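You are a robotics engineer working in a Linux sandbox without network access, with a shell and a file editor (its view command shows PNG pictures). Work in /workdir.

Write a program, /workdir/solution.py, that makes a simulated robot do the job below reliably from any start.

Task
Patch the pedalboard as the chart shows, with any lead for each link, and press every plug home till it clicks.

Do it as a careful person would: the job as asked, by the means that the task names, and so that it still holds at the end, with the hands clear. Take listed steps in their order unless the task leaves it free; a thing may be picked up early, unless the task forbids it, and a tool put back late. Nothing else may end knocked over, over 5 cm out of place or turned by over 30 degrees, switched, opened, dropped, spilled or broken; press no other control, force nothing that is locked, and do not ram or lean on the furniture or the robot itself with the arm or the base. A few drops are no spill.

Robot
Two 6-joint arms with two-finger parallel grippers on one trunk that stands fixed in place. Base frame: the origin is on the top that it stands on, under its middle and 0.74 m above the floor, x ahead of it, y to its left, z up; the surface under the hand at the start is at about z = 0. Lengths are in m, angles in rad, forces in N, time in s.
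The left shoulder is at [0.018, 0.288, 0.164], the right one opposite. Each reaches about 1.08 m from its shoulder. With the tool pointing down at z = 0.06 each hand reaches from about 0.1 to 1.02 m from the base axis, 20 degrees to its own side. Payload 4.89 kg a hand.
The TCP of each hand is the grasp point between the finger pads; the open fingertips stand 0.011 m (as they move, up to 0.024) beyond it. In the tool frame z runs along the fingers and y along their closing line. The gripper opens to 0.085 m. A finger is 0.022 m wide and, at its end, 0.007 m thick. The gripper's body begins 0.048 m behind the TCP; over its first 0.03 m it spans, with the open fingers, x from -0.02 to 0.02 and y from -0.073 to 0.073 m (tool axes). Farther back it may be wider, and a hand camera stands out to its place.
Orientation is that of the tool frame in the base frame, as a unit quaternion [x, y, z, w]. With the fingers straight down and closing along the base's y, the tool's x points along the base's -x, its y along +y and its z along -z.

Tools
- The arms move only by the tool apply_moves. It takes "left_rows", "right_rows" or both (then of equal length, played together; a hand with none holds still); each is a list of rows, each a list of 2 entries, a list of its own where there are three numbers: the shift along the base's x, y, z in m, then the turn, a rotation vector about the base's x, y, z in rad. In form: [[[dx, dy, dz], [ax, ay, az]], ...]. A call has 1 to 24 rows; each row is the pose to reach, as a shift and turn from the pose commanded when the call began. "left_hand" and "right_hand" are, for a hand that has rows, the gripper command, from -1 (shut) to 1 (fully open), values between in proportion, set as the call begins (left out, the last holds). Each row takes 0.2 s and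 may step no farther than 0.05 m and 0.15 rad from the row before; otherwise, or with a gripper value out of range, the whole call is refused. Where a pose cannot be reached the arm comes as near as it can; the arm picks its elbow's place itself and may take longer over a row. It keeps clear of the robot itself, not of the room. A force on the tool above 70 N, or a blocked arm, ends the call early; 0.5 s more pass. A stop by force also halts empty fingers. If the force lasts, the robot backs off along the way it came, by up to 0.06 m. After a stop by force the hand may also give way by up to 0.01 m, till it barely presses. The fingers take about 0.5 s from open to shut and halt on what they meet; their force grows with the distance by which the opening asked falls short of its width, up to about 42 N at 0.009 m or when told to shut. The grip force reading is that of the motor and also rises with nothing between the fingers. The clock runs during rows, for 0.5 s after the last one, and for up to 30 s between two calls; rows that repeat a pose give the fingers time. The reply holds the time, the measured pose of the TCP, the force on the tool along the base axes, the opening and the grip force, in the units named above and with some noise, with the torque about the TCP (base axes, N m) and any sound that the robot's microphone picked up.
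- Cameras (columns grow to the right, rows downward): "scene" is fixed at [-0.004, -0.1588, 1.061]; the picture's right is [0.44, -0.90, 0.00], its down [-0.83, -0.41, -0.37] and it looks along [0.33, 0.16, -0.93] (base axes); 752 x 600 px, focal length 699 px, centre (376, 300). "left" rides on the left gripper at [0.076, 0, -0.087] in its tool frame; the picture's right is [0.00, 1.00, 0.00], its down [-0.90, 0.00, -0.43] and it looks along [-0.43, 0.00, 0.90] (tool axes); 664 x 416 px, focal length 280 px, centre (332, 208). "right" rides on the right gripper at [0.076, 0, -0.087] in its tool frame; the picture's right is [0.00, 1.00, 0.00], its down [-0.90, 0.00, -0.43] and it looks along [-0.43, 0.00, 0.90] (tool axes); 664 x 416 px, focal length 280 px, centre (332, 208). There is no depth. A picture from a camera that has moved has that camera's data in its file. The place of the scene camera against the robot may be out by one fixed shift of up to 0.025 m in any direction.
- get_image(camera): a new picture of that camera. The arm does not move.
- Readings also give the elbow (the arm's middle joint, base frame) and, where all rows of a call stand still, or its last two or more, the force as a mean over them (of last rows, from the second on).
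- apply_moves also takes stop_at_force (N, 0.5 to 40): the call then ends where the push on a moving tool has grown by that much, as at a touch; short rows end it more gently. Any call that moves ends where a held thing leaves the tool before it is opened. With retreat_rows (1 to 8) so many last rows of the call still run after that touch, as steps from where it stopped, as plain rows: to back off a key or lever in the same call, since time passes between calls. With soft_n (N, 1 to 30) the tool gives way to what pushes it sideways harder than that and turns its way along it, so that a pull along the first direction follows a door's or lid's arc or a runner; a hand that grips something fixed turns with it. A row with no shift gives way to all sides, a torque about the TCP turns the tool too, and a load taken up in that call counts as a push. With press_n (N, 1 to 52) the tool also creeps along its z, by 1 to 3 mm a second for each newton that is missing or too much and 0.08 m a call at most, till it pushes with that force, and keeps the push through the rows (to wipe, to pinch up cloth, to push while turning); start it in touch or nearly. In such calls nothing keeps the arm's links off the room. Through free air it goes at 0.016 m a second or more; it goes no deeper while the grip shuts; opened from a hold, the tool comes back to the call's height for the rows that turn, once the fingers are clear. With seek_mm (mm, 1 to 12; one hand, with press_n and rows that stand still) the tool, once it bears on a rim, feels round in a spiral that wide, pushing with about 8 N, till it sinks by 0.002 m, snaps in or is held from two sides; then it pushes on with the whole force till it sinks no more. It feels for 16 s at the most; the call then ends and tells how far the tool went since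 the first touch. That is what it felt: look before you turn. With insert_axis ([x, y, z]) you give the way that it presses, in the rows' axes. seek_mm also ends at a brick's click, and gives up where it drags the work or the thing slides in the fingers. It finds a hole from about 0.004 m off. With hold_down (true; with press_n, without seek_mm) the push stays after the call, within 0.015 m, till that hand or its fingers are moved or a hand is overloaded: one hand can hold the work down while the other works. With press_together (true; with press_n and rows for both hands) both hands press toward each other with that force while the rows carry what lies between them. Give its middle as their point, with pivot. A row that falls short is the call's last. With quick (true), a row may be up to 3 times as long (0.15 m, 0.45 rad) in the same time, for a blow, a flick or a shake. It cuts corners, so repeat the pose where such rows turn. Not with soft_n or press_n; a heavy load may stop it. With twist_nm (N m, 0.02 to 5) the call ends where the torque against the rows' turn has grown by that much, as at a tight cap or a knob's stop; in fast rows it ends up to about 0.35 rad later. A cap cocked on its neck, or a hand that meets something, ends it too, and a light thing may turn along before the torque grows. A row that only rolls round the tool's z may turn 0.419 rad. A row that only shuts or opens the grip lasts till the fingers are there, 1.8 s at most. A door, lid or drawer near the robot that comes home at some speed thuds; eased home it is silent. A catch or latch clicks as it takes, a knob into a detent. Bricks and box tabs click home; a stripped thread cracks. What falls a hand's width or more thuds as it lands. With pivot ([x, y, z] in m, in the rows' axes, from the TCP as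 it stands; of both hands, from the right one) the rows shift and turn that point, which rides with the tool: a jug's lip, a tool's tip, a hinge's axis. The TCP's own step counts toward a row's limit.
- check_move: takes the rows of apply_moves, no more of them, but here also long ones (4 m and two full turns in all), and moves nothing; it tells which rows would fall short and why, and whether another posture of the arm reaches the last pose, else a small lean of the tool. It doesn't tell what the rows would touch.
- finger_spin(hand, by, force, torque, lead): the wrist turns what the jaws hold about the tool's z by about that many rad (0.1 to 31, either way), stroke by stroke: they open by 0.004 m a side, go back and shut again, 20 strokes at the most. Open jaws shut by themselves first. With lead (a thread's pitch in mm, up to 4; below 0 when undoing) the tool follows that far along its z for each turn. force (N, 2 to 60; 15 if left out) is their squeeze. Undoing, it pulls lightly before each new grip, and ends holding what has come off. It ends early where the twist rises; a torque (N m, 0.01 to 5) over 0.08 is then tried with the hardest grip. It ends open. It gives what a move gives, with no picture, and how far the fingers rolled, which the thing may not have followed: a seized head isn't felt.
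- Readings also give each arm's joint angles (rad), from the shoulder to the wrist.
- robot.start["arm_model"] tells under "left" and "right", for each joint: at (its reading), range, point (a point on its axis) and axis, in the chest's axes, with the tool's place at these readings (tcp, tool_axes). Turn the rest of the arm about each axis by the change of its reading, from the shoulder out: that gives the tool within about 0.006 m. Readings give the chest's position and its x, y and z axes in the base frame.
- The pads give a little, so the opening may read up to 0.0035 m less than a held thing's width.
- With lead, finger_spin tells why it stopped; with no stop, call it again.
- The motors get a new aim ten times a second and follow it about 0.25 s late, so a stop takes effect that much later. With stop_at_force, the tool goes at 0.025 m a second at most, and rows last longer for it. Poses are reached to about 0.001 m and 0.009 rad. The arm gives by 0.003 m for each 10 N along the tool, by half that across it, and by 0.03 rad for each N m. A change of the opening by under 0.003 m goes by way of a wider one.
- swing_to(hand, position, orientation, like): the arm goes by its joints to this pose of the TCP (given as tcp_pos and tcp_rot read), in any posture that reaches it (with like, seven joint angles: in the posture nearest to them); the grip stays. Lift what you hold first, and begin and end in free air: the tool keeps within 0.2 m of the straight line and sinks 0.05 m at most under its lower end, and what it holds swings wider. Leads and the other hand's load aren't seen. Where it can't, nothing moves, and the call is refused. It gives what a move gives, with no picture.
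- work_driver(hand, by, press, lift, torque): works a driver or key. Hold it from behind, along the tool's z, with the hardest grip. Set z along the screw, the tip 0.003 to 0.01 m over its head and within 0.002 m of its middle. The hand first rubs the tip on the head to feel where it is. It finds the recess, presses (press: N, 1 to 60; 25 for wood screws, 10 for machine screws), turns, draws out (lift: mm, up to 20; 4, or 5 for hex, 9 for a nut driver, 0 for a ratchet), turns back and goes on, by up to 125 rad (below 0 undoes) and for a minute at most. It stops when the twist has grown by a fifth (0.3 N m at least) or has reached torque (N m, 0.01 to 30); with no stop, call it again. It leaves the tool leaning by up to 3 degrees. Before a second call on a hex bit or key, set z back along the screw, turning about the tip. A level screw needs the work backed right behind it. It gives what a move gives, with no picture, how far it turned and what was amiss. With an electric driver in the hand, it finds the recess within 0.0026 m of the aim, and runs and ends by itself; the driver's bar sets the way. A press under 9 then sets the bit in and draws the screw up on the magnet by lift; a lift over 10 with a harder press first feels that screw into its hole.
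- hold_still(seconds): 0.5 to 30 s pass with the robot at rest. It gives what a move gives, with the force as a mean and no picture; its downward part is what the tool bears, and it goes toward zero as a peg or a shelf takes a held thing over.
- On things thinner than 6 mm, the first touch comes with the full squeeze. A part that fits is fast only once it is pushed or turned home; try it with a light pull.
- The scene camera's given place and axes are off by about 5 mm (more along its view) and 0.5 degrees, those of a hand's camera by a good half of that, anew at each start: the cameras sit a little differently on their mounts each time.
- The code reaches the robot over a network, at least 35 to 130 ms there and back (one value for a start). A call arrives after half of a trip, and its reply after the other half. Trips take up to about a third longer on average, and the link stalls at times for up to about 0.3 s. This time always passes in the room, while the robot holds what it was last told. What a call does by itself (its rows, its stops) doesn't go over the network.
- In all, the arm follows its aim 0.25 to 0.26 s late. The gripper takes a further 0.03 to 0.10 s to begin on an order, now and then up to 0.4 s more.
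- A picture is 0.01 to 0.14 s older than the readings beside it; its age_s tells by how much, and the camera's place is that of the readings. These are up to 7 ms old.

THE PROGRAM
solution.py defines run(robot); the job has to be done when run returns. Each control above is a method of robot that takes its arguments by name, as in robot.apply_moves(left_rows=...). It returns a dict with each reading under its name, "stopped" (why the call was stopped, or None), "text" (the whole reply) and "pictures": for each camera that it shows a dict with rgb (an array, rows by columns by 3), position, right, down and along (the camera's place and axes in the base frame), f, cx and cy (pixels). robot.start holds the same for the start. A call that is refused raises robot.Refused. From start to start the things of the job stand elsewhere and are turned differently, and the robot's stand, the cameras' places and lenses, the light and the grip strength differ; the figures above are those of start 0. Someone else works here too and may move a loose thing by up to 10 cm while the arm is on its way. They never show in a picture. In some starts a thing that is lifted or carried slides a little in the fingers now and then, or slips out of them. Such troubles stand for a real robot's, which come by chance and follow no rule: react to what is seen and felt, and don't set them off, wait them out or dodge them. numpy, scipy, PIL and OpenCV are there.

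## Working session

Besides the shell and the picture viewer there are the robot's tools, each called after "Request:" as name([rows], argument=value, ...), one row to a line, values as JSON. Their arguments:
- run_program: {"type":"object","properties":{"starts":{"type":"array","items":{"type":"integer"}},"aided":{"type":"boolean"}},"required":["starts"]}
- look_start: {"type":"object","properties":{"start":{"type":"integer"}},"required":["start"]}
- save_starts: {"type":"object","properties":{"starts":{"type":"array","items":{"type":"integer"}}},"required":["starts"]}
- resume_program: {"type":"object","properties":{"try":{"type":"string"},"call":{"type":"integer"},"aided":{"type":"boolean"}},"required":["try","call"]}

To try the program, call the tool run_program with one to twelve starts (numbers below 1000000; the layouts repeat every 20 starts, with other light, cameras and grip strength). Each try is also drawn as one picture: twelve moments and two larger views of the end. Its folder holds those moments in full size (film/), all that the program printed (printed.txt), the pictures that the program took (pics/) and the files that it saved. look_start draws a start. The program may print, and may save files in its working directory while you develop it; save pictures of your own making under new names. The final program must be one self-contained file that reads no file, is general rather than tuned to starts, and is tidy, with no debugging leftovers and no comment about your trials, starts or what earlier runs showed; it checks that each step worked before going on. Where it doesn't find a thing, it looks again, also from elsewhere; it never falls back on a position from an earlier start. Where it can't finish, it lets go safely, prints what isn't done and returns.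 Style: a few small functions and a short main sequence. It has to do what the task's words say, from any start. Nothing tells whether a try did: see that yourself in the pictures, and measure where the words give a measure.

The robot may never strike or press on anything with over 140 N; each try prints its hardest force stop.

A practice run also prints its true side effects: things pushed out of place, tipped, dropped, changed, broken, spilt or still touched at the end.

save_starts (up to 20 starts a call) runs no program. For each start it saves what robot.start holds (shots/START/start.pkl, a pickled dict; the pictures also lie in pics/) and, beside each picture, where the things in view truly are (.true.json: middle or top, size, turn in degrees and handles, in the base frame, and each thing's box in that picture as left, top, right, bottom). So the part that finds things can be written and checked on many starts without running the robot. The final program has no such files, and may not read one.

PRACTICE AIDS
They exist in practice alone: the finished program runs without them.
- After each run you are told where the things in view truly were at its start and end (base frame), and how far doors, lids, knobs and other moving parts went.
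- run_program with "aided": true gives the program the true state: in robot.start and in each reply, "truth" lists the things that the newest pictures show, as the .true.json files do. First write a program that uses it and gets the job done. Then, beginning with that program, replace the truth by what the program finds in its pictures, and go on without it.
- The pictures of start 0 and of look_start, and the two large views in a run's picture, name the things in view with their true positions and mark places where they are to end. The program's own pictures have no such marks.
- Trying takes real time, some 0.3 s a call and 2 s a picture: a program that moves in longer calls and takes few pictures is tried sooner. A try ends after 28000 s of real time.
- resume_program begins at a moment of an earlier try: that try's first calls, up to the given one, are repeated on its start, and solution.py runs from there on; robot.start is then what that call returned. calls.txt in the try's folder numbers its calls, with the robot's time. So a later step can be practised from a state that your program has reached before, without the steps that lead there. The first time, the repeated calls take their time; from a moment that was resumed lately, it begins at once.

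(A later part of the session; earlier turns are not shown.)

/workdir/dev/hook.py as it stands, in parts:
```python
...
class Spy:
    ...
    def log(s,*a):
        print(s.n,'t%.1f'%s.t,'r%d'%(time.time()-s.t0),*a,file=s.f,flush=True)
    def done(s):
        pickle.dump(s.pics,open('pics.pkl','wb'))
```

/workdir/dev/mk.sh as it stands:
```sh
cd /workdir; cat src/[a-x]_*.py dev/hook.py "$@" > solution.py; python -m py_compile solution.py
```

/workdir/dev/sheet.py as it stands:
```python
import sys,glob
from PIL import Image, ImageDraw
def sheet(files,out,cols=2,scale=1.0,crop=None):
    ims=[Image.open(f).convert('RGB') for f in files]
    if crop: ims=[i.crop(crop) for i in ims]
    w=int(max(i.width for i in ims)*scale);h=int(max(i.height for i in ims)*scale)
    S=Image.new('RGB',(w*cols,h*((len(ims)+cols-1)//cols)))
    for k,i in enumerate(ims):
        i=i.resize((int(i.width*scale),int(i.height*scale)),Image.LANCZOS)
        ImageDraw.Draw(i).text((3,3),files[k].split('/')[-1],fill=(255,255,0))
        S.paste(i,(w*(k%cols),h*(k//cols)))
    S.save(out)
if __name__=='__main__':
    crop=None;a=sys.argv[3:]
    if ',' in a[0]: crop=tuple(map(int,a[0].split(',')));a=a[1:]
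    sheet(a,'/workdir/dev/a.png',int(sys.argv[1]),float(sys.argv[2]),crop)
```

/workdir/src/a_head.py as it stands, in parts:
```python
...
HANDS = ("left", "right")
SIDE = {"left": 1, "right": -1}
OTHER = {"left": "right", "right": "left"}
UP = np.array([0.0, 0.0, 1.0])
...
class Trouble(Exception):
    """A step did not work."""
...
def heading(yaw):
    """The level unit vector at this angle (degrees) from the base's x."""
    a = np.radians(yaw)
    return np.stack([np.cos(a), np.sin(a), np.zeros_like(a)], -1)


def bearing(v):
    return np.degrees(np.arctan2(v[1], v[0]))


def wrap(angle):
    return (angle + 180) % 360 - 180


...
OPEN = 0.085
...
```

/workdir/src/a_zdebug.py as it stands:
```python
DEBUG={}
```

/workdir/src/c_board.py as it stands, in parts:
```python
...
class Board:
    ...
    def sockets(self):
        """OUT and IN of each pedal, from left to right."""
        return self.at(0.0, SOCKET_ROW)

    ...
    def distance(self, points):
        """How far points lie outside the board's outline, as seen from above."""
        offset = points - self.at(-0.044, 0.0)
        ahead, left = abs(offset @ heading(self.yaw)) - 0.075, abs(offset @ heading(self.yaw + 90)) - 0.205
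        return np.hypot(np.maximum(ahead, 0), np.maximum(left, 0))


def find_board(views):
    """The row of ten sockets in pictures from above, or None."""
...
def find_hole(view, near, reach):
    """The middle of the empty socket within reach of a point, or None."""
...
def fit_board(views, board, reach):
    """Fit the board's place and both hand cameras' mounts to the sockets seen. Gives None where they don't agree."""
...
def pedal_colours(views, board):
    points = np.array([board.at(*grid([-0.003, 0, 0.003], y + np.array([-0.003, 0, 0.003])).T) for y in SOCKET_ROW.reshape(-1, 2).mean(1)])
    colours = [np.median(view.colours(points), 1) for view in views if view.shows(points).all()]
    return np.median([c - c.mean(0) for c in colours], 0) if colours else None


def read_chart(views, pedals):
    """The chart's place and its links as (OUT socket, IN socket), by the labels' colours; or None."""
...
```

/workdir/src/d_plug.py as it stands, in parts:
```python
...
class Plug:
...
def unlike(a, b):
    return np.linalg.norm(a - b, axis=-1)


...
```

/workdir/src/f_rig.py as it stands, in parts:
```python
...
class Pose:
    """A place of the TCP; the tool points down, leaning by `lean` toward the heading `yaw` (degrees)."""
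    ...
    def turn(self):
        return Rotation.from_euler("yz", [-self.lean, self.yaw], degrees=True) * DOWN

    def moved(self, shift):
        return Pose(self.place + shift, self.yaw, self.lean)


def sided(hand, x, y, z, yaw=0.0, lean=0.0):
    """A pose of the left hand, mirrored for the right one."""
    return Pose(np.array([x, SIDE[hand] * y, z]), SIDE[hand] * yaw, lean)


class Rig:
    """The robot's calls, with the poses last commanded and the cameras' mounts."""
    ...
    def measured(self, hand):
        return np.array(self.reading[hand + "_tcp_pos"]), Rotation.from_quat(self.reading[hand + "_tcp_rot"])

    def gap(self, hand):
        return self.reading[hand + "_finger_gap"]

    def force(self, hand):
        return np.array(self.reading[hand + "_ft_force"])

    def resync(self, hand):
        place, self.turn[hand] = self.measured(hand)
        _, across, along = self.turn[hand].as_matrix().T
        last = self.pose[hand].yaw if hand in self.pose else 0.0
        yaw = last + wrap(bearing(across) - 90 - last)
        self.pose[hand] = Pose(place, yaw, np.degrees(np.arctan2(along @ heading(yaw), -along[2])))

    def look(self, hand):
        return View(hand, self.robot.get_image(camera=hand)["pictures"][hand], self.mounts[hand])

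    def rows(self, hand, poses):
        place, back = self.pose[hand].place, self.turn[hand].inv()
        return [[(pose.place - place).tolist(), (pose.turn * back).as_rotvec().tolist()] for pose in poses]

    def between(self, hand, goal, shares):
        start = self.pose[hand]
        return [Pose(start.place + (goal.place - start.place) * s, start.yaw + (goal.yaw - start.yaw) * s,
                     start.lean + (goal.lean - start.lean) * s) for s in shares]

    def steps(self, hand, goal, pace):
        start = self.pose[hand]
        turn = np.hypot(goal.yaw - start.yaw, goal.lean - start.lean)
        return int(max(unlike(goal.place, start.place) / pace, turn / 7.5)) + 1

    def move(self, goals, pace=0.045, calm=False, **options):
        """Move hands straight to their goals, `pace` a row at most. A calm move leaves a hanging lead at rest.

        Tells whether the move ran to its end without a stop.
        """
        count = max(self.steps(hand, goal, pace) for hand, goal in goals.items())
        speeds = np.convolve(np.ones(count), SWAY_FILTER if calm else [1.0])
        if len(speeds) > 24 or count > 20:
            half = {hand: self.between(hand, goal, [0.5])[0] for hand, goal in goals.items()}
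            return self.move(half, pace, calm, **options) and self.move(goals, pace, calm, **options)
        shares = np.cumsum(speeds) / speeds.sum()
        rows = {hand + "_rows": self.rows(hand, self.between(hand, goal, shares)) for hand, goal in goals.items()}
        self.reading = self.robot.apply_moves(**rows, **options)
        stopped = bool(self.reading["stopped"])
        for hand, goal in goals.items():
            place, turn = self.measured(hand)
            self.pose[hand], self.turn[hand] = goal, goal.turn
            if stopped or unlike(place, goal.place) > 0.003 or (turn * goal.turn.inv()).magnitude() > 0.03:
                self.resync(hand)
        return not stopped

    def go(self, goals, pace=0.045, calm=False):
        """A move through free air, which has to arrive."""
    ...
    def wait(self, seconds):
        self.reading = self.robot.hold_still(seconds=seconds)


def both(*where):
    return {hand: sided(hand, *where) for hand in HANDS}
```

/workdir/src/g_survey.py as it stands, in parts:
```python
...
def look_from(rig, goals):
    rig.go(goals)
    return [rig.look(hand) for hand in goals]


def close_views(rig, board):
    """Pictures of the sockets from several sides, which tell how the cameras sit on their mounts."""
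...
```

View /workdir/dev/a.png

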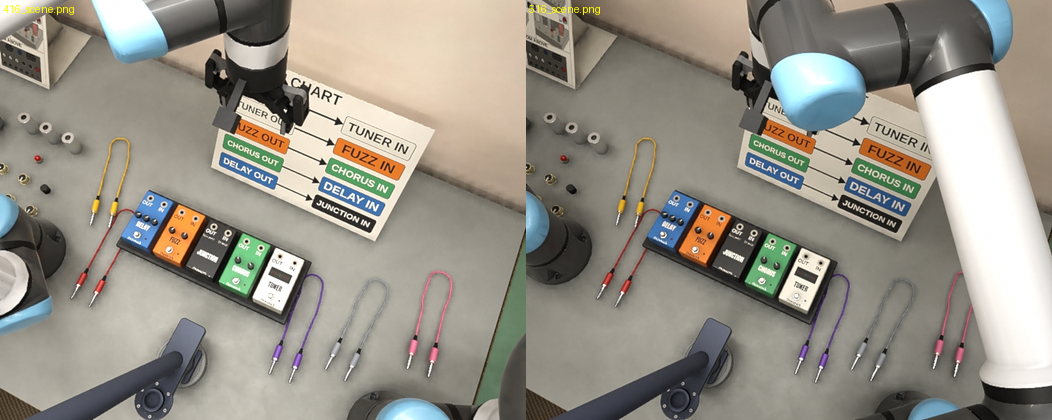

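```bash
cd /workdir; cat > src/h_skills.py <<'E'
# ---------------------------------------------------------------- handling a lead

@dataclass
class Grip:
    """How a hand holds a plug: its barrel's middle in the tool frame, and the lean at which it points straight down."""
    offset: np.ndarray
    lean: float

    def pose(self, middle, yaw, tilt=0.0):
        """The pose that puts the plug there, its cord end tipped forward by `tilt`."""
        pose = Pose(np.array(middle, float), yaw, self.lean - tilt)
        return pose.moved(-pose.turn.apply(self.offset))

    def plug(self, place, turn):
        a = np.radians(self.lean)
        return Plug(place + turn.apply(self.offset), turn.apply([-np.sin(a), 0, -np.cos(a)]))


def upright_grip(lean=CATCH_LEAN):
    return Grip(Pose(0, 0, lean).turn.inv().apply([0.006, 0, -0.017]), lean)


def table_grip(lean):
    return Grip(np.array([0, 0, 0.002 + 0.024 * np.cos(np.radians(lean)) + 0.011 * abs(np.sin(np.radians(lean))) - 0.007]) / np.cos(np.radians(lean)), lean + 90)


def holds(rig, hand):
    return 0.009 < rig.gap(hand) < 0.019


def inward(hand, grip, x, y, z, tilt=0.0, yaw=90):
    """The pose that holds a plug there (mirrored for the right hand), with the hand turned toward the other one."""
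    return grip.pose([x, SIDE[hand] * y, z], -SIDE[hand] * yaw, tilt)


def hang_pose(hand, grip):
    """The pose from which the lead's other plug hangs at HANG_AT."""
    if grip.lean > 44:
        return inward(hand, grip, HANG_AT[0], 0.078, 0.64, 90)
    return inward(hand, grip, HANG_AT[0], 0.065, 0.62, 45)


def rest_pose(hand):
    return sided(hand, 0.36, 0.3, 0.45, -30, 0)


def swing_aside(rig, hand, away):
    """Turn an arm outward, so that its shoulder leaves the table by its base free; or turn it back."""
    angles = [15, 60, 100, 140]
    for angle in angles if away else angles[::-1]:
        rig.go({hand: sided(hand, *(BASE + 0.4 * heading(angle))[:2], 0.5, angle)})
    if not away:
        rig.go({hand: rest_pose(hand)})


def reaches(rig, hand, poses):
    path, last = [], rig.pose[hand]
    reply = rig.robot.check_move(**{hand + "_rows": rig.rows(hand, poses)})
    return not any("fall short" in key for key in reply)


def pick_ways(rig, hand, plug):
    """The first way for this hand to take a lying plug and lift its lead: (grip, way down, way up), or None."""
    facing = bearing(plug.middle * [1, SIDE[hand], 1] - BASE) * SIDE[hand]
    yaw = facing + wrap(bearing(plug.axis) - facing)
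    for lean, skew in itertools.product((-15, -30, 0, -40), (0, 15, -15)):
        grip = table_grip(lean)
        grasp = grip.pose(plug.middle, yaw + skew, 90)
        hover, hang = grasp.moved(0.12 * UP), hang_pose(hand, grip)
        if not reaches(rig, hand, [Pose(rig.pose[hand].place, grasp.yaw, lean), hover, grasp]):
            continue
        for share in (0.0, 0.2, 0.4, 0.6):
            top = blend(hover, hang, share)
            top.place[2] = 0.6
            above = Pose(np.r_[top.place[:2], 0.38], grasp.yaw, lean)
            if reaches(rig, hand, [above, hover, grasp, hover, blend(hover, top, 0.5), top]):
                return grip, [above, hover, grasp], [hover, top, hang]
    return None


E
python - <<'E'
s=open('/workdir/src/f_rig.py').read()
a=s.index("    def between("); b=s.index("    def steps(")
s=s[:a]+s[b:]
s=s.replace('''def sided(''','''def blend(a, b, share):
    return Pose(a.place + (b.place - a.place) * share, a.yaw + (b.yaw - a.yaw) * share, a.lean + (b.lean - a.lean) * share)


def sided(''')
s=s.replace("self.between(hand, goal, [0.5])[0]","blend(self.pose[hand], goal, 0.5)")
s=s.replace("self.rows(hand, self.between(hand, goal, shares)) for hand, goal in goals.items()}","self.rows(hand, [blend(self.pose[hand], goal, s) for s in shares])\n                for hand, goal in goals.items()}")
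open('/workdir/src/f_rig.py','w').write(s)
E
cat >> src/a_head.py <<'E'
BASE = np.array([0.06, 0.42, 0.0])  # of the left arm
HANG_AT = np.array([0.25, 0.0, 0.31])
CATCH_LEAN = 24


E
cat > dev/aid.py <<'E'
def true_ends(truth,col):
    """Plugs of one colour from the truth, with axis from the lead's corners."""
    out=[]; lead=[t for t in truth if t['name']==col+' patch lead']
    for t in truth:
        if t['name']==col+' jack plug':
            c=np.array(t['centre']); tl=np.radians(t['tilt']); a=heading(t['yaw']+90.0)*np.sin(tl)+UP*np.cos(tl)
            out.append((c,a,t))
    return out,lead
def in_tool(rig,hand,c,a):
    p,R=rig.measured(hand); yaw=rig.pose[hand].yaw; A=np.array([heading(yaw),heading(yaw+90),UP])
    return (A@(c-p)*1000).round(1),(A@a).round(2)
E
cat > dev/e4.py <<'E'
def run(robot):
    robot=Spy(robot); rig=Rig(robot)
    def show(hand,col,tag,cam=None,n=1):
        for i in range(n):
            DEBUG['tag']=tag; rig.look(cam or hand)
            E,lead=true_ends(robot.truth,col)
            if not E: print(tag,'none'); continue
            c,a,t=min(E,key=lambda e:unlike(e[0],rig.pose[hand].place-0.03*UP))
            print(tag,hand[0],*in_tool(rig,hand,c,a),t['tilt'],t['yaw'],c, lead and lead[0]['corners'] if i==0 and tag=='far' else '')
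            if n>1: time.sleep(0.2)
        return c,a
    def catch(hand,col):
        g=upright_grip(); s=SIDE[hand]
        rig.go({hand:inward(hand,g,HANG_AT[0],0.09,HANG_AT[2]+0.06)})
        c,a=show(hand,col,'far',n=4); m=c+a*0.009; m[1]=0 if abs(m[1])>0.03 else m[1]
        rig.go({hand:g.pose(m+[0,s*0.05,0],-s*90)})
        rig.go({hand:g.pose(m-[0,s*0.02,0],-s*90)},pace=0.008); rig.wait(1.5)
        c,a=show(hand,col,'lean',n=3)
        rig.grip({hand:0}); c,a=show(hand,col,'held'); print('gap',rig.gap(hand))
        return g
    try:
        rig.go({h:Pose(np.r_[rig.pose[h].place[:2],0.42]) for h in HANDS})
        views=look_from(rig,both(0.42,0.38,0.38,0,-15))
        truth=list(robot.truth)
        rig.go({h:rest_pose(h) for h in HANDS})
        for col in ('grey',):
            c,a,t=true_ends(truth,col)[0][0]; a=a*np.sign(a[0]); plug=Plug(c+a*0.009,a)
            U='left' if c[1]>0 else 'right'; L=OTHER[U]
            grip,down,up=pick_ways(rig,U,plug); print(grip,down[-1])
            rig.go({U:down[0]}); rig.go({U:down[1]}); DEBUG['tag']='hover'; rig.look(U); rig.grip({U:0.035})
            rig.go({U:down[2].moved(0.03*UP)}); rig.move({U:down[2]},pace=0.005,stop_at_force=10); rig.grip({U:0}); print('gap',rig.gap(U))
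            for p in up: rig.go({U:p},calm=True)
            gl=catch(L,col)
            rig.go({U:inward(U,grip,0.25,0.1,0.5,45),L:inward(L,gl,0.25,0.1,0.44,15)})
            rig.go({U:inward(U,grip,0.25,0.0,0.33,10),L:hang_pose(L,gl)})
            show(U,col,'before')
            rig.grip({U:OPEN}); rig.go({U:rig.pose[U].moved([0,SIDE[U]*0.08,0])})
            gu=catch(U,col)
            G={U:gu,L:gl}
            rig.go({U:inward(U,gu,0.25,0.09,0.36,0),L:inward(L,gl,0.25,0.11,0.48,15)})
            for h in (L,U):
                o=OTHER[h]
                for yaw,dz,y in ((32,0.05,0.055),(40,0.03,0.065)):
                    rig.go({h:inward(h,G[h],0.27,y,0.36,0,yaw),o:inward(o,G[o],0.27,y,0.36+dz,-10,yaw)})
                    show(h,col,'side',cam=o)
                show(h,col,'own')
    finally: robot.done()
E
sh dev/mk.sh dev/aid.py dev/e4.py
```

```text
(no output)
```

Request:
run_program(starts=[8], aided=true)

```text
start 8: the program ran to its end; ended at 69 s after 59 calls; force stops 0; side effects: patch grey a is still touched; picture: runs/016_start8/film.png
truly, at the start (base frame, m): red patch lead middle [0.504, 0.5, 0.003]; red jack plug middle [0.385, 0.471, 0.007], turned -63.0 degrees; red jack plug middle [0.405, 0.432, 0.007], turned -63.0 degrees; yellow patch lead middle [0.42, 0.329, 0.003]; yellow jack plug middle [0.308, 0.375, 0.007], turned -102.0 degrees; yellow jack plug middle [0.299, 0.332, 0.007], turned -102.0 degrees; purple patch lead middle [0.335, -0.13, 0.003]; purple jack plug middle [0.215, -0.112, 0.007], turned -90.0 degrees; purple jack plug middle [0.217, -0.156, 0.007], turned -88.0 degrees; grey patch lead middle [0.425, -0.255, 0.003]; grey jack plug middle [0.306, -0.235, 0.007], turned -89.0 degrees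; grey jack plug middle [0.307, -0.279, 0.007], turned -89.0 degrees; pink patch lead middle [0.304, -0.365, 0.003]; pink jack plug middle [0.192, -0.318, 0.007], turned -102.0 degrees; pink jack plug middle [0.183, -0.361, 0.007], turned -102.0 degrees; patch chart middle [0.656, 0.173, 0.133], turned -94.0 degrees
truly, at the end (base frame, m): red patch lead middle [0.504, 0.5, 0.003]; red jack plug middle [0.385, 0.471, 0.007], turned -63.0 degrees; red jack plug middle [0.405, 0.432, 0.007], turned -63.0 degrees; yellow patch lead middle [0.42, 0.329, 0.003]; yellow jack plug middle [0.308, 0.375, 0.007], turned -102.0 degrees; yellow jack plug middle [0.299, 0.332, 0.007], turned -102.0 degrees; purple patch lead middle [0.335, -0.13, 0.003]; purple jack plug middle [0.215, -0.112, 0.007], turned -90.0 degrees; purple jack plug middle [0.217, -0.156, 0.007], turned -88.0 degrees; grey patch lead middle [0.325, 0.042, 0.231]; grey jack plug middle [0.294, -0.044, 0.358], turned 131.0 degrees; grey jack plug middle [0.32, 0.036, 0.037], turned 83.0 degrees; pink patch lead middle [0.304, -0.365, 0.003]; pink jack plug middle [0.192, -0.318, 0.007], turned -102.0 degrees; pink jack plug middle [0.183, -0.361, 0.007], turned -102.0 degrees; pedalboard middle [0.407, 0.077, 0.039], turned -97.0 degrees
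Grip(offset=array([0.    , 0.    , 0.0218]), lean=75) Pose(place=array([ 0.3206, -0.2347,  0.028 ]), yaw=np.float64(1.000000000000007), lean=-15)
gap 0.0141
far l [103.   11.5 -95.4] [ 0.03 -0.01  1.  ] 2 165.0 [ 0.262 -0.007  0.292] [[0.227, 0.0, 0.487], [0.252, -0.057, 0.637], [0.252, -0.057, 0.637], [0.261, -0.005, 0.327]]
far l [ 92.   37.5 -92.4] [ 0.1  -0.03  0.99] 6 163.0 [0.288 0.004 0.295] 
far l [111.   -7.5 -96.4] [ 0.07 -0.02  1.  ] 4 166.0 [ 0.243 -0.015  0.291] 
far l [111.  -10.5 -96.4] [ 0.07 -0.02  1.  ] 4 167.0 [ 0.24  -0.015  0.291] 
lean l [ 19.6  20.8 -26.2] [ 0.05 -0.    1.  ] 3 178.0 [ 0.261 -0.049  0.29 ] 
lean l [ 23.6  19.8 -26.2] [ 0.07 -0.01  1.  ] 4 175.0 [ 0.26  -0.053  0.29 ] 
lean l [ 20.6  18.8 -26.2] [ 0.05 -0.    1.  ] 3 178.0 [ 0.259 -0.05   0.29 ] 
held l [ 23.7  20.8 -26.1] [ 0.09 -0.01  1.  ] 5 175.0 [ 0.261 -0.053  0.29 ] 
gap 0.0001
before r [ 18.4  -0.3 -18.8] [0.21 0.03 0.98] 12 7.0 [ 0.25  -0.002  0.321] 
far r [ 146.7   41.7 -380.3] [-1.   -0.07  0.  ] 90 -176.0 [0.209 0.051 0.007] [[0.076, 0.143, 0.025], [0.207, 0.086, 0.007], [0.223, 0.11, 0.007], [0.078, 0.145, 0.034]]
far r [ 146.7   41.7 -380.3] [-1.   -0.07  0.  ] 90 -176.0 [0.209 0.051 0.007] 
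far r [ 146.7   41.7 -380.3] [-1.   -0.07  0.  ] 90 -176.0 [0.209 0.051 0.007] 
far r [ 146.7   41.7 -380.3] [-1.   -0.07  0.  ] 90 -176.0 [0.209 0.051 0.007] 
lean r [ 37.1   0.2 -17.3] [-1.   -0.07  0.  ] 90 -176.0 [0.209 0.051 0.007] 
lean r [ 37.1   0.2 -17.3] [-1.   -0.07  0.  ] 90 -176.0 [0.209 0.051 0.007] 
lean r [ 37.1   0.2 -17.3] [-1.   -0.07  0.  ] 90 -176.0 [0.209 0.051 0.007] 
held r [ 37.5   0.2 -19.5] [-1.   -0.02  0.  ] 90 -179.0 [0.209 0.052 0.007] 
gap 0.0063
side l [ 79.  -65.6  36.1] [-0.67 -0.72  0.17] 80 105.0 [ 0.297 -0.039  0.413] 
side l [ 95.4 -69.   16.2] [-0.45 -0.88  0.17] 80 113.0 [ 0.294 -0.045  0.393] 
own l [ 95.4 -69.   16.2] [-0.45 -0.88  0.17] 80 113.0 [ 0.294 -0.045  0.393] 
side r [ 37.   -0.1 -20.5] [-1.   -0.02  0.  ] 90 123.0 [ 0.296 -0.038  0.357] 
side r [ 37.4   0.6 -19.6] [-1.   -0.02  0.  ] 90 131.0 [ 0.294 -0.044  0.358] 
own r [ 37.4   0.6 -19.6] [-1.   -0.02  0.  ] 90 131.0 [ 0.294 -0.044  0.358]
```

```bash
cd /workdir; ls runs/016_start8/film | tr '\n' ' '; grep -n "pic" runs/016_start8/log.txt | cut -c1-50 | head -14 | tr '\n' ';'; ls runs/016_start8/pics | grep png | tr '\n' ' '
```

```text
00_0s.png 01_5s.png 02_11s.png 03_19s.png 04_28s.png 05_35s.png 06_40s.png 07_47s.png 08_53s.png 09_59s.png 10_66s.png 11_69s.png 3:3 t3.4 r3 pic left None;4:4 t3.4 r3 pic right None;10:10 t8.8 r8 pic right hover;19:19 t30.4 r33 pic left far;20:20 t30.4 r34 pic left far;21:21 t30.4 r36 pic left far;22:22 t30.4 r37 pic left far;26:26 t37.2 r47 pic left lean;27:27 t37.2 r48 pic left lean;28:28 t37.2 r50 pic left lean;30:30 t40.3 r55 pic left held;33:33 t44.5 r61 pic right before;37:37 t49.6 r66 pic right far;38:38 t49.6 r68 pic right far;000_left.png 000_right.png 000_scene.png 003_left.png 004_right.png 011_right.png 023_left.png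 024_left.png 025_left.png 026_left.png 031_left.png 032_left.png 033_left.png 036_left.png 039_right.png 044_right.png 045_right.png 046_right.png 047_right.png 052_right.png 053_right.png 054_right.png 057_right.png 061_right.png 063_right.png 064_left.png 066_left.png 068_left.png 069_right.png 
```

```bash
cd /workdir; R=runs/016_start8; python dev/sheet.py 2 0.85 $R/pics/011_right.png $R/pics/023_left.png $R/pics/031_left.png $R/film/05_35s.png; cut -c1-170 $R/log.txt | sed -n 11,31p
```

```text
11 t10.7 r9 apply_moves {'right_hand': -0.17647058823529405, 'right_rows': 4}   | r [ 0.321  -0.2345  0.1471] F[0.4, 0.2, 0.3] g0.0353
12 t11.9 r10 apply_moves {'right_rows': 3}   | r [ 0.3209 -0.2339  0.0575] F[-0.8, -0.5, -0.9] g0.0353
13 t13.9 r11 apply_moves {'right_rows': 7, 'stop_at_force': 10}   | r [ 0.3207 -0.2347  0.028 ] F[-0.1, -0.3, -0.1] g0.0353
14 t15.4 r12 apply_moves {'right_hand': -1.0, 'right_rows': 4}   | r [ 0.3207 -0.2347  0.0279] F[0.2, 0.1, -0.3] g0.0141
15 t18.6 r17 apply_moves {'right_rows': 13}   | r [ 0.3205 -0.2343  0.1476] F[0.6, 0.0, -0.8] g0.0141
16 t23.4 r22 apply_moves {'right_rows': 21}   | r [ 0.3205 -0.2345  0.5991] F[-0.9, 0.1, -0.4] g0.0141
17 t28.0 r28 apply_moves {'right_rows': 22}  ['right hand out of reach, approached as far as the arm can: row 20 (row 20: joint 3 at its end (1 is at the shoulder); short
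18 t30.4 r31 apply_moves {'left_rows': 9}   | l [0.2505 0.096  0.3874] F[-0.6, 0.2, 0.1] g0.0852
19 t30.4 r33 pic left far
20 t30.4 r34 pic left far
21 t30.4 r36 pic left far
22 t30.4 r37 pic left far
23 t32.7 r39 apply_moves {'left_rows': 2}   | l [0.2399 0.04   0.3167] F[0.1, 0.9, 0.1] g0.0852
24 t35.1 r43 apply_moves {'left_rows': 9}   | l [ 0.2402 -0.0294  0.3161] F[-0.5, -1.0, -0.5] g0.0852
25 t37.2 r46 hold_still {'seconds': 1.5}  
26 t37.2 r47 pic left lean
27 t37.2 r48 pic left lean
28 t37.2 r50 pic left lean
29 t40.3 r54 apply_moves {'left_hand': -1.0, 'left_rows': 4}   | l [ 0.2402 -0.0293  0.3161] F[0.2, 0.2, 0.8] g0.0001
30 t40.3 r55 pic left held
31 t42.6 r58 apply_moves {'right_rows': 6, 'left_rows': 6}   | l [0.2498 0.1017 0.4573] F[0.6, -1.0, -0.2] g0.0001 | r [ 0.2502 -0.1116  0.5192] F[-0.5, -0.7, -0.4] g0.01
```

View /workdir/dev/a.png

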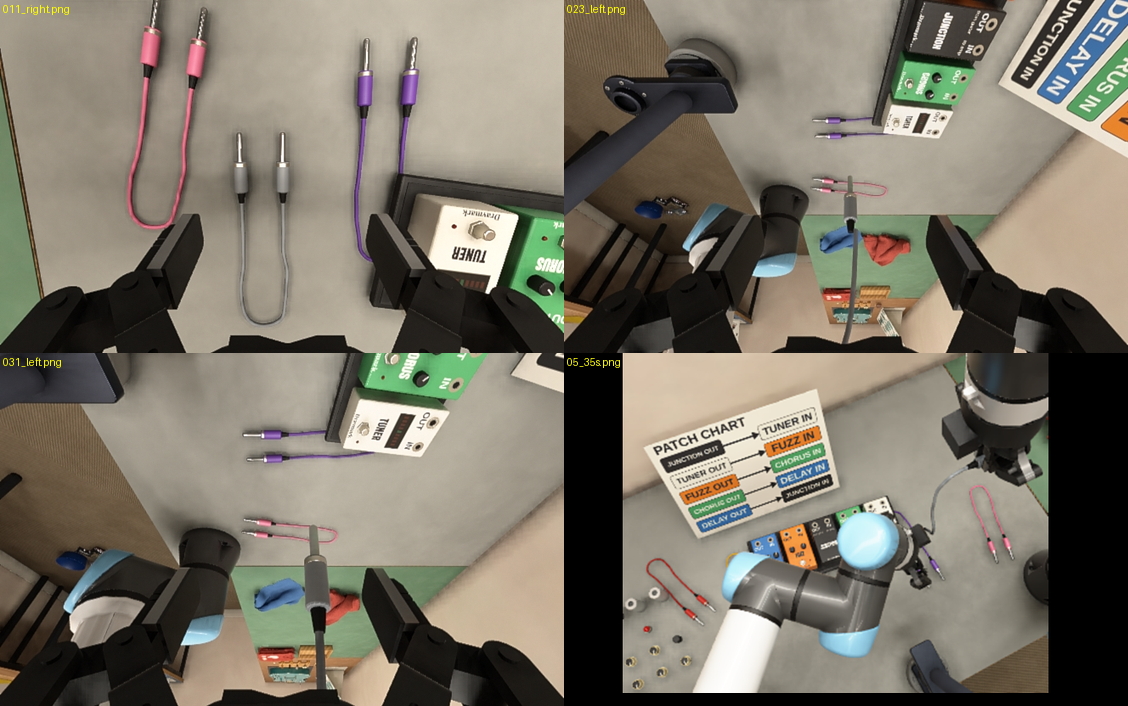

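```bash
cd /workdir; sed -n 18,26p runs/016_start8/calls.txt; cat > dev/e5.py <<'E'
def run(robot):
    robot=Spy(robot); rig=Rig(robot)
    def show(hand,col,tag,n=1):
        o=[]
        for i in range(n):
            DEBUG['tag']=tag; rig.look(hand)
            E,lead=true_ends(robot.truth,col)
            c,a,t=min(E,key=lambda e:unlike(e[0],rig.pose[hand].place-0.03*UP))
            o.append(in_tool(rig,hand,c,a)[0])
            if n>1: time.sleep(0.2)
        o=np.array(o); print(tag,o.min(0),o.max(0),t['tilt'])
    m=np.array([0.255,-0.006,0.301]); h='left'
    for lean in (36,30,24):
        g=upright_grip(lean)
        for adv in (-0.02,0,0.01,0.025):
            rig.go({h:g.pose(m-[0,adv,0],-90)},pace=0.01); rig.wait(1.5)
            show(h,'grey','lean %d adv %d'%(lean,adv*1000),3 if adv<=0 else 2)
        rig.go({h:g.pose(m+[0,0.03,0],-90)},pace=0.02)
    robot.done()
E
sh dev/mk.sh dev/aid.py dev/e5.py
```

```text
18 30.4 s apply_moves
19 30.5 s get_image
20 30.8 s get_image
21 31.1 s get_image
22 31.5 s get_image
23 32.7 s apply_moves
24 35.1 s apply_moves
25 37.2 s hold_still
26 37.3 s get_image
```

Request:
resume_program(try="016_start8", call=22, aided=true)

```text
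start 8: the program ran to its end; ended at 84 s after 57 calls; force stops 0; side effects: patch grey a is still touched; picture: runs/017_start8/film.png
truly, at the start (base frame, m): red patch lead middle [0.504, 0.5, 0.003]; red jack plug middle [0.385, 0.471, 0.007], turned -63.0 degrees; red jack plug middle [0.405, 0.432, 0.007], turned -63.0 degrees; yellow patch lead middle [0.42, 0.329, 0.003]; yellow jack plug middle [0.308, 0.375, 0.007], turned -102.0 degrees; yellow jack plug middle [0.299, 0.332, 0.007], turned -102.0 degrees; purple patch lead middle [0.335, -0.13, 0.003]; purple jack plug middle [0.215, -0.112, 0.007], turned -90.0 degrees; purple jack plug middle [0.217, -0.156, 0.007], turned -88.0 degrees; grey patch lead middle [0.425, -0.255, 0.003]; grey jack plug middle [0.306, -0.235, 0.007], turned -89.0 degrees; grey jack plug middle [0.307, -0.279, 0.007], turned -89.0 degrees; pink patch lead middle [0.304, -0.365, 0.003]; pink jack plug middle [0.192, -0.318, 0.007], turned -102.0 degrees; pink jack plug middle [0.183, -0.361, 0.007], turned -102.0 degrees; patch chart middle [0.656, 0.173, 0.133], turned -94.0 degrees
truly, at the end (base frame, m): red patch lead middle [0.504, 0.5, 0.003]; yellow patch lead middle [0.42, 0.329, 0.003]; purple patch lead middle [0.335, -0.13, 0.003]; purple jack plug middle [0.215, -0.112, 0.007], turned -90.0 degrees; purple jack plug middle [0.217, -0.156, 0.007], turned -88.0 degrees; grey patch lead middle [0.245, -0.012, 0.491]; grey jack plug middle [0.251, -0.092, 0.637], turned -2.0 degrees; grey jack plug middle [0.26, -0.007, 0.291], turned 166.0 degrees; pink patch lead middle [0.304, -0.365, 0.003]; pink jack plug middle [0.192, -0.318, 0.007], turned -102.0 degrees; pink jack plug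 middle [0.183, -0.361, 0.007], turned -102.0 degrees; pedalboard middle [0.407, 0.077, 0.039], turned -97.0 degrees
lean 36 adv -20 [ 22.9  -6.5 -27.2] [ 35.9  22.5 -25.2] 2
lean 36 adv 0 [  7.7   5.3 -25.5] [  7.7   5.3 -25.5] 2
lean 36 adv 10 [ -2.2   5.1 -25.4] [ -2.2   5.1 -25.4] 2
lean 36 adv 25 [ -2.5   5.4 -27.6] [  1.5   5.4 -26.6] 4
lean 30 adv -20 [ 25.2   3.8 -26.6] [ 30.2   4.8 -25.6] 3
lean 30 adv 0 [  8.6   4.9 -26.2] [  8.6   4.9 -26.2] 2
lean 30 adv 10 [  8.6   4.1 -27.4] [  9.6   7.1 -26.4] 3
lean 30 adv 25 [  9.9   5.3 -26.4] [ 11.9   6.3 -26.4] 4
lean 24 adv -20 [ 15.1   4.  -26.7] [ 44.1   5.  -25.7] 3
lean 24 adv 0 [ 19.4   3.  -27.7] [ 20.4   6.  -27.7] 3
lean 24 adv 10 [ 19.9   4.  -27.8] [ 21.9   6.  -26.8] 4
lean 24 adv 25 [ 20.5   4.8 -27.3] [ 22.5   4.8 -27.3] 4
```

```bash
cd /workdir; python - <<'E'
s=open('src/a_head.py').read()
s=s.replace("HANG_AT = np.array([0.25, 0.0, 0.31])","HANG_AT = np.array([0.25, 0.0, 0.28])").replace("CATCH_LEAN = 24","CATCH_LEAN = 33\nTIP = 0.046  # from the middle of a plug's barrel to its tip\nSHAFT = 0.030")
open('src/a_head.py','w').write(s)
s=open('src/h_skills.py').read()
a=s.index("def hang_pose"); b=s.index("def rest_pose")
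s=s[:a]+'''def hang_pose(hand, grip):
    """The pose from which the lead's other plug hangs at about HANG_AT."""
    tilt = max(grip.lean + 5, 45)
    return inward(hand, grip, HANG_AT[0], 0.073, HANG_AT[2] + 0.265 + 0.0008 * tilt, tilt)


'''+s[b:]
s=s.replace("[0.006, 0, -0.017]","[0.005, 0, -0.017]")
s=s.replace("    path, last = [], rig.pose[hand]\n","")
s=s.replace("top.place[2] = 0.6","top.place[2] = 0.58")
open('src/h_skills.py','w').write(s)
E
cat > dev/e6.py <<'E'
def run(robot):
    robot=Spy(robot); rig=Rig(robot); log=robot.log
    def see(hand,col,tag,cam=None):
        DEBUG['tag']=(tag,hand,col); rig.look(cam or hand)
        E,lead=true_ends(robot.truth,col)
        c,a,t=min(E,key=lambda e:unlike(e[0],rig.pose[hand].place-0.03*UP))
        m=c+a*0.009
        log('   ',tag,hand[0],*in_tool(rig,hand,m,a),t['tilt'],m)
        return Plug(m,a)
    def catch(hand,col):
        g=upright_grip(); s=SIDE[hand]
        rig.go({hand:inward(hand,g,HANG_AT[0],0.08,HANG_AT[2]+0.04)})
        ps=[]
        for i in range(2): ps.append(see(hand,col,'far')); time.sleep(0.5)
        m=np.mean([p.middle for p in ps],0)
        if unlike(m,HANG_AT)>0.08: raise Trouble('not hanging')
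        rig.go({hand:g.pose(m+[0,s*0.04,0],-s*90)})
        rig.go({hand:g.pose(m-[0,s*0.012,0],-s*90)},pace=0.008); rig.wait(1.0)
        for i in range(3):
            p=see(hand,col,'lean'); now=rig.pose[hand]; miss=p.middle-g.plug(now.place,now.turn).middle; ahead=miss@heading(now.yaw)
            if abs(ahead)<0.005 and abs(miss[2])<0.003 and abs(miss[0])<0.012: break
            g=upright_grip(now.lean+(ahead/0.00185 if ahead>0.004 else 0))
            rig.go({hand:g.pose(p.middle,now.yaw)},pace=0.003); rig.wait(0.6)
        rig.grip({hand:0}); see(hand,col,'held')
        if not holds(rig,hand): raise Trouble('missed')
        return g
    def inspect(h,col,G):
        o=OTHER[h]
        for yaw,dz,y in ((32,0.05,0.055),(42,0.035,0.065)):
            rig.go({h:inward(h,G[h],0.27,y,0.36,0,yaw),o:inward(o,G[o],0.27,y,0.36+dz,-10,yaw)})
            p=see(h,col,'side',cam=o)
        see(h,col,'own')
        place,R=rig.measured(h); a=R.inv().apply(p.axis); off=R.inv().apply(p.middle-place)
        G[h]=Grip(off,np.degrees(np.arctan2(-a[0],-a[2]))); log('grip',G[h])
    def insert(h,col,grip,socket,yaw):
        at=lambda z: grip.pose(socket+(TIP+z)*UP,yaw)
        DEBUG['tag']=('over',h,col); v=rig.look(h); hole=find_hole(v,socket,0.005); log('hole',None if hole is None else (hole-socket)*1000)
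        rig.go({h:at(0.004)},pace=0.01); rig.resync(h); rig.go({h:at(0.004)})
        see(h,col,'near')
        rig.move({h:at(-0.010)},pace=0.003,stop_at_force=10)
        rig.move({h:at(-SHAFT-0.008)},pace=0.004,stop_at_force=28)
        place,R=rig.measured(h); depth=socket[2]-grip.plug(place,R).at(-TIP)[2]
        print(col,h,'snap' in robot.last['text'],'depth %.4f'%depth,rig.force(h)); see(h,col,'home')
    try:
        rig.go({h:Pose(np.r_[rig.pose[h].place[:2],0.42]) for h in HANDS}); truth=[]
        views=[]
        for w in ((0.42,0.38,0.38,0,-15),(0.33,0.16,0.40,0,10),(0.22,0.16,0.36,0,-20)):
            views+=look_from(rig,both(*w)); truth+=robot.truth
        board=find_board(views[2:]); views+=close_views(rig,board)
        board,_=fit_board(views,board,0.009); board,rig.mounts=fit_board(views,board,0.004); log(board,rig.mounts)
        pickle.dump((board,rig.mounts) and (board.middle,board.yaw,rig.mounts),open('calib.pkl','wb'))
        chart,links=read_chart(views[2:4],pedal_colours(views,board))
        rig.go({h:rig.pose[h].moved(0.2*UP) for h in HANDS})
        for col,link in zip(('grey','yellow','purple','red','pink'),links):
            rig.go({h:rest_pose(h) for h in HANDS})
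            cands=[]
            for c,a,t in true_ends(truth,col)[0]:
                a=a*np.sign(a[0]); cands.append(Plug(c+a*0.009,a))
            plug=max(cands,key=lambda p:min(board.distance(p.middle),0.07)-0.1*abs(p.middle[1]))
            U='left' if plug.middle[1]>0 else 'right'
            way=pick_ways(rig,U,plug); aside=way is None
            if aside:
                swing_aside(rig,U,True); U=OTHER[U]; rig.go({U:sided(U,0.33,0.0,0.42)}); way=pick_ways(rig,U,plug)
            L=OTHER[U]; grip,down,up=way; log(col,U,grip,down[-1])
            rig.go({U:down[0]}); rig.go({U:down[1]}); p=see(U,col,'hover'); rig.grip({U:0.035},2)
            if unlike(p.middle,plug.middle)>0.05: print('moved',p,plug)
            rig.go({U:down[2].moved(0.025*UP)}); rig.move({U:down[2]},pace=0.005,stop_at_force=10); rig.grip({U:0})
            if not holds(rig,U): raise Trouble('no pick')
            for p in up: rig.go({U:p},calm=p is not up[0])
            if aside: swing_aside(rig,L,False)
            gl=catch(L,col)
            rig.go({U:inward(U,grip,0.25,0.1,0.47,45),L:inward(L,gl,0.25,0.1,0.41,15)})
            rig.go({U:inward(U,grip,0.25,0.0,0.30,10),L:hang_pose(L,gl)})
            rig.grip({U:OPEN},3)
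            gu=catch(U,col)
            G={U:gu,L:gl}
            rig.go({U:inward(U,gu,0.25,0.09,0.33,0),L:inward(L,gl,0.25,0.11,0.45,15)})
            for h in (L,U): inspect(h,col,G)
            S=dict(zip(HANDS,board.sockets[sorted(link)])); Y={h:board.yaw-SIDE[h]*10 for h in HANDS}
            for z in (0.13,0.025): rig.go({h:G[h].pose(S[h]+(TIP+z)*UP,Y[h]) for h in HANDS},pace=0.03)
            for h in HANDS: insert(h,col,G[h],S[h],Y[h])
            rig.grip({h:0.025 for h in HANDS},3)
            rig.go({h:rig.pose[h].moved(-0.06*rig.pose[h].turn.apply(UP)) for h in HANDS},pace=0.015)
            rig.go({h:rig.pose[h].moved([-0.02,0,0.2]) for h in HANDS}); rig.grip({h:OPEN for h in HANDS},1)
            DEBUG['tag']=('after',None,col); robot.get_image(camera='scene')
    except Trouble as e: print('TROUBLE',e)
    finally: robot.done()
E
sh dev/mk.sh dev/aid.py dev/e6.py
```

```text
(no output)
```

Request:
run_program(starts=[8,0], aided=true)

```text
start 8: the program ran to its end; ended at 452 s after 385 calls; force stops 0; side effects: patch pink a is still touched; patch pink b is still touched; patch pink is still touched; picture: runs/018_start8/film.png
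truly, at the start (base frame, m): red patch lead middle [0.504, 0.5, 0.003]; red jack plug middle [0.385, 0.471, 0.007], turned -63.0 degrees; red jack plug middle [0.405, 0.432, 0.007], turned -63.0 degrees; yellow patch lead middle [0.42, 0.329, 0.003]; yellow jack plug middle [0.308, 0.375, 0.007], turned -102.0 degrees; yellow jack plug middle [0.299, 0.332, 0.007], turned -102.0 degrees; purple patch lead middle [0.335, -0.13, 0.003]; purple jack plug middle [0.215, -0.112, 0.007], turned -90.0 degrees; purple jack plug middle [0.217, -0.156, 0.007], turned -88.0 degrees; grey patch lead middle [0.425, -0.255, 0.003]; grey jack plug middle [0.306, -0.235, 0.007], turned -89.0 degrees; grey jack plug middle [0.307, -0.279, 0.007], turned -89.0 degrees; pink patch lead middle [0.304, -0.365, 0.003]; pink jack plug middle [0.192, -0.318, 0.007], turned -102.0 degrees; pink jack plug middle [0.183, -0.361, 0.007], turned -102.0 degrees; patch chart middle [0.656, 0.173, 0.133], turned -94.0 degrees
truly, at the end (base frame, m): red patch lead middle [0.518, 0.016, 0.102]; red jack plug middle [0.434, -0.066, 0.071], turned -77.0 degrees; red jack plug middle [0.538, 0.144, 0.008], turned 16.0 degrees; yellow patch lead middle [0.515, 0.075, 0.091]; yellow jack plug middle [0.441, 0.191, 0.067], turned -97.0 degrees; yellow jack plug middle [0.443, 0.012, 0.071], turned -94.0 degrees; purple patch lead middle [0.498, 0.055, 0.13]; purple jack plug middle [0.412, -0.041, 0.068], turned 82.0 degrees; purple jack plug middle [0.462, 0.166, 0.071], turned -139.0 degrees; grey patch lead middle [0.552, 0.173, 0.093]; grey jack plug middle [0.539, 0.05, 0.007], turned 166.0 degrees; grey jack plug middle [0.471, 0.244, 0.071], turned -118.0 degrees; pink patch lead middle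 [0.407, -0.009, 0.18]; pink jack plug middle [0.429, -0.1, 0.11], turned -82.0 degrees; pink jack plug middle [0.452, 0.09, 0.101], turned -137.0 degrees; pedalboard middle [0.407, 0.077, 0.039], turned -97.0 degrees
grey left True depth 0.0300 [-0.5 -2.2 22.2]
grey right False depth 0.0290 [ 6.6 -0.8 20.4]
yellow left False depth 0.0041 [0.2 1.3 0.3]
yellow right True depth 0.0293 [ 1.3 -4.4 18.6]
purple left True depth 0.0291 [-0.5  0.  21.5]
purple right False depth 0.0326 [-1.8 -1.6 12.8]
red left False depth 0.0055 [-0.3  0.6 -0.4]
red right True depth 0.0289 [-0.6 -3.4 21.1]
pink left False depth 0.0007 [-0.7  0.6  1.3]
TROUBLE a move was stopped: stopped in row 3 (right hand): the arm was blocked (forearm on something outside); the commanded pose is now the measured one

start 0: the program ran to its end; ended at 93 s after 83 calls; force stops 0; side effects: patch grey a is still touched; patch grey b is still touched; patch grey is still touched; picture: runs/018_start0/film.png
truly, at the start (base frame, m): red patch lead middle [0.165, 0.269, 0.003]; red jack plug middle [0.045, 0.282, 0.007], turned -86.0 degrees; red jack plug middle [0.048, 0.238, 0.007], turned -86.0 degrees; yellow patch lead middle [0.323, 0.365, 0.003]; yellow jack plug middle [0.203, 0.346, 0.007], turned -71.0 degrees; yellow jack plug middle [0.217, 0.305, 0.007], turned -71.0 degrees; purple patch lead middle [0.213, -0.181, 0.003]; purple jack plug middle [0.093, -0.167, 0.007], turned -86.0 degrees; purple jack plug middle [0.095, -0.211, 0.007], turned -86.0 degrees; grey patch lead middle [0.268, -0.302, 0.003]; grey jack plug middle [0.151, -0.272, 0.007], turned -94.0 degrees; grey jack plug middle [0.148, -0.316, 0.007], turned -94.0 degrees; pink patch lead middle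 [0.346, -0.429, 0.003]; pink jack plug middle [0.225, -0.418, 0.007], turned -85.0 degrees; pink jack plug middle [0.229, -0.462, 0.007], turned -85.0 degrees; patch chart middle [0.515, -0.052, 0.133], turned -90.0 degrees
truly, at the end (base frame, m): red patch lead middle [0.165, 0.269, 0.003]; red jack plug middle [0.045, 0.282, 0.007], turned -86.0 degrees; red jack plug middle [0.048, 0.238, 0.007], turned -86.0 degrees; yellow patch lead middle [0.323, 0.365, 0.003]; yellow jack plug middle [0.203, 0.346, 0.007], turned -71.0 degrees; yellow jack plug middle [0.217, 0.305, 0.007], turned -71.0 degrees; purple patch lead middle [0.213, -0.181, 0.003]; purple jack plug middle [0.093, -0.167, 0.007], turned -86.0 degrees; purple jack plug middle [0.095, -0.211, 0.007], turned -86.0 degrees; grey patch lead middle [0.245, 0.122, 0.298]; grey jack plug middle [0.275, 0.032, 0.231], turned -74.0 degrees; grey jack plug middle [0.272, 0.221, 0.205], turned -123.0 degrees; pink patch lead middle [0.346, -0.429, 0.003]; pink jack plug middle [0.225, -0.418, 0.007], turned -85.0 degrees; pink jack plug middle [0.229, -0.462, 0.007], turned -85.0 degrees; pedalboard middle [0.229, 0.05, 0.039], turned -89.0 degrees
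TROUBLE the left hand fell short of its goal
```

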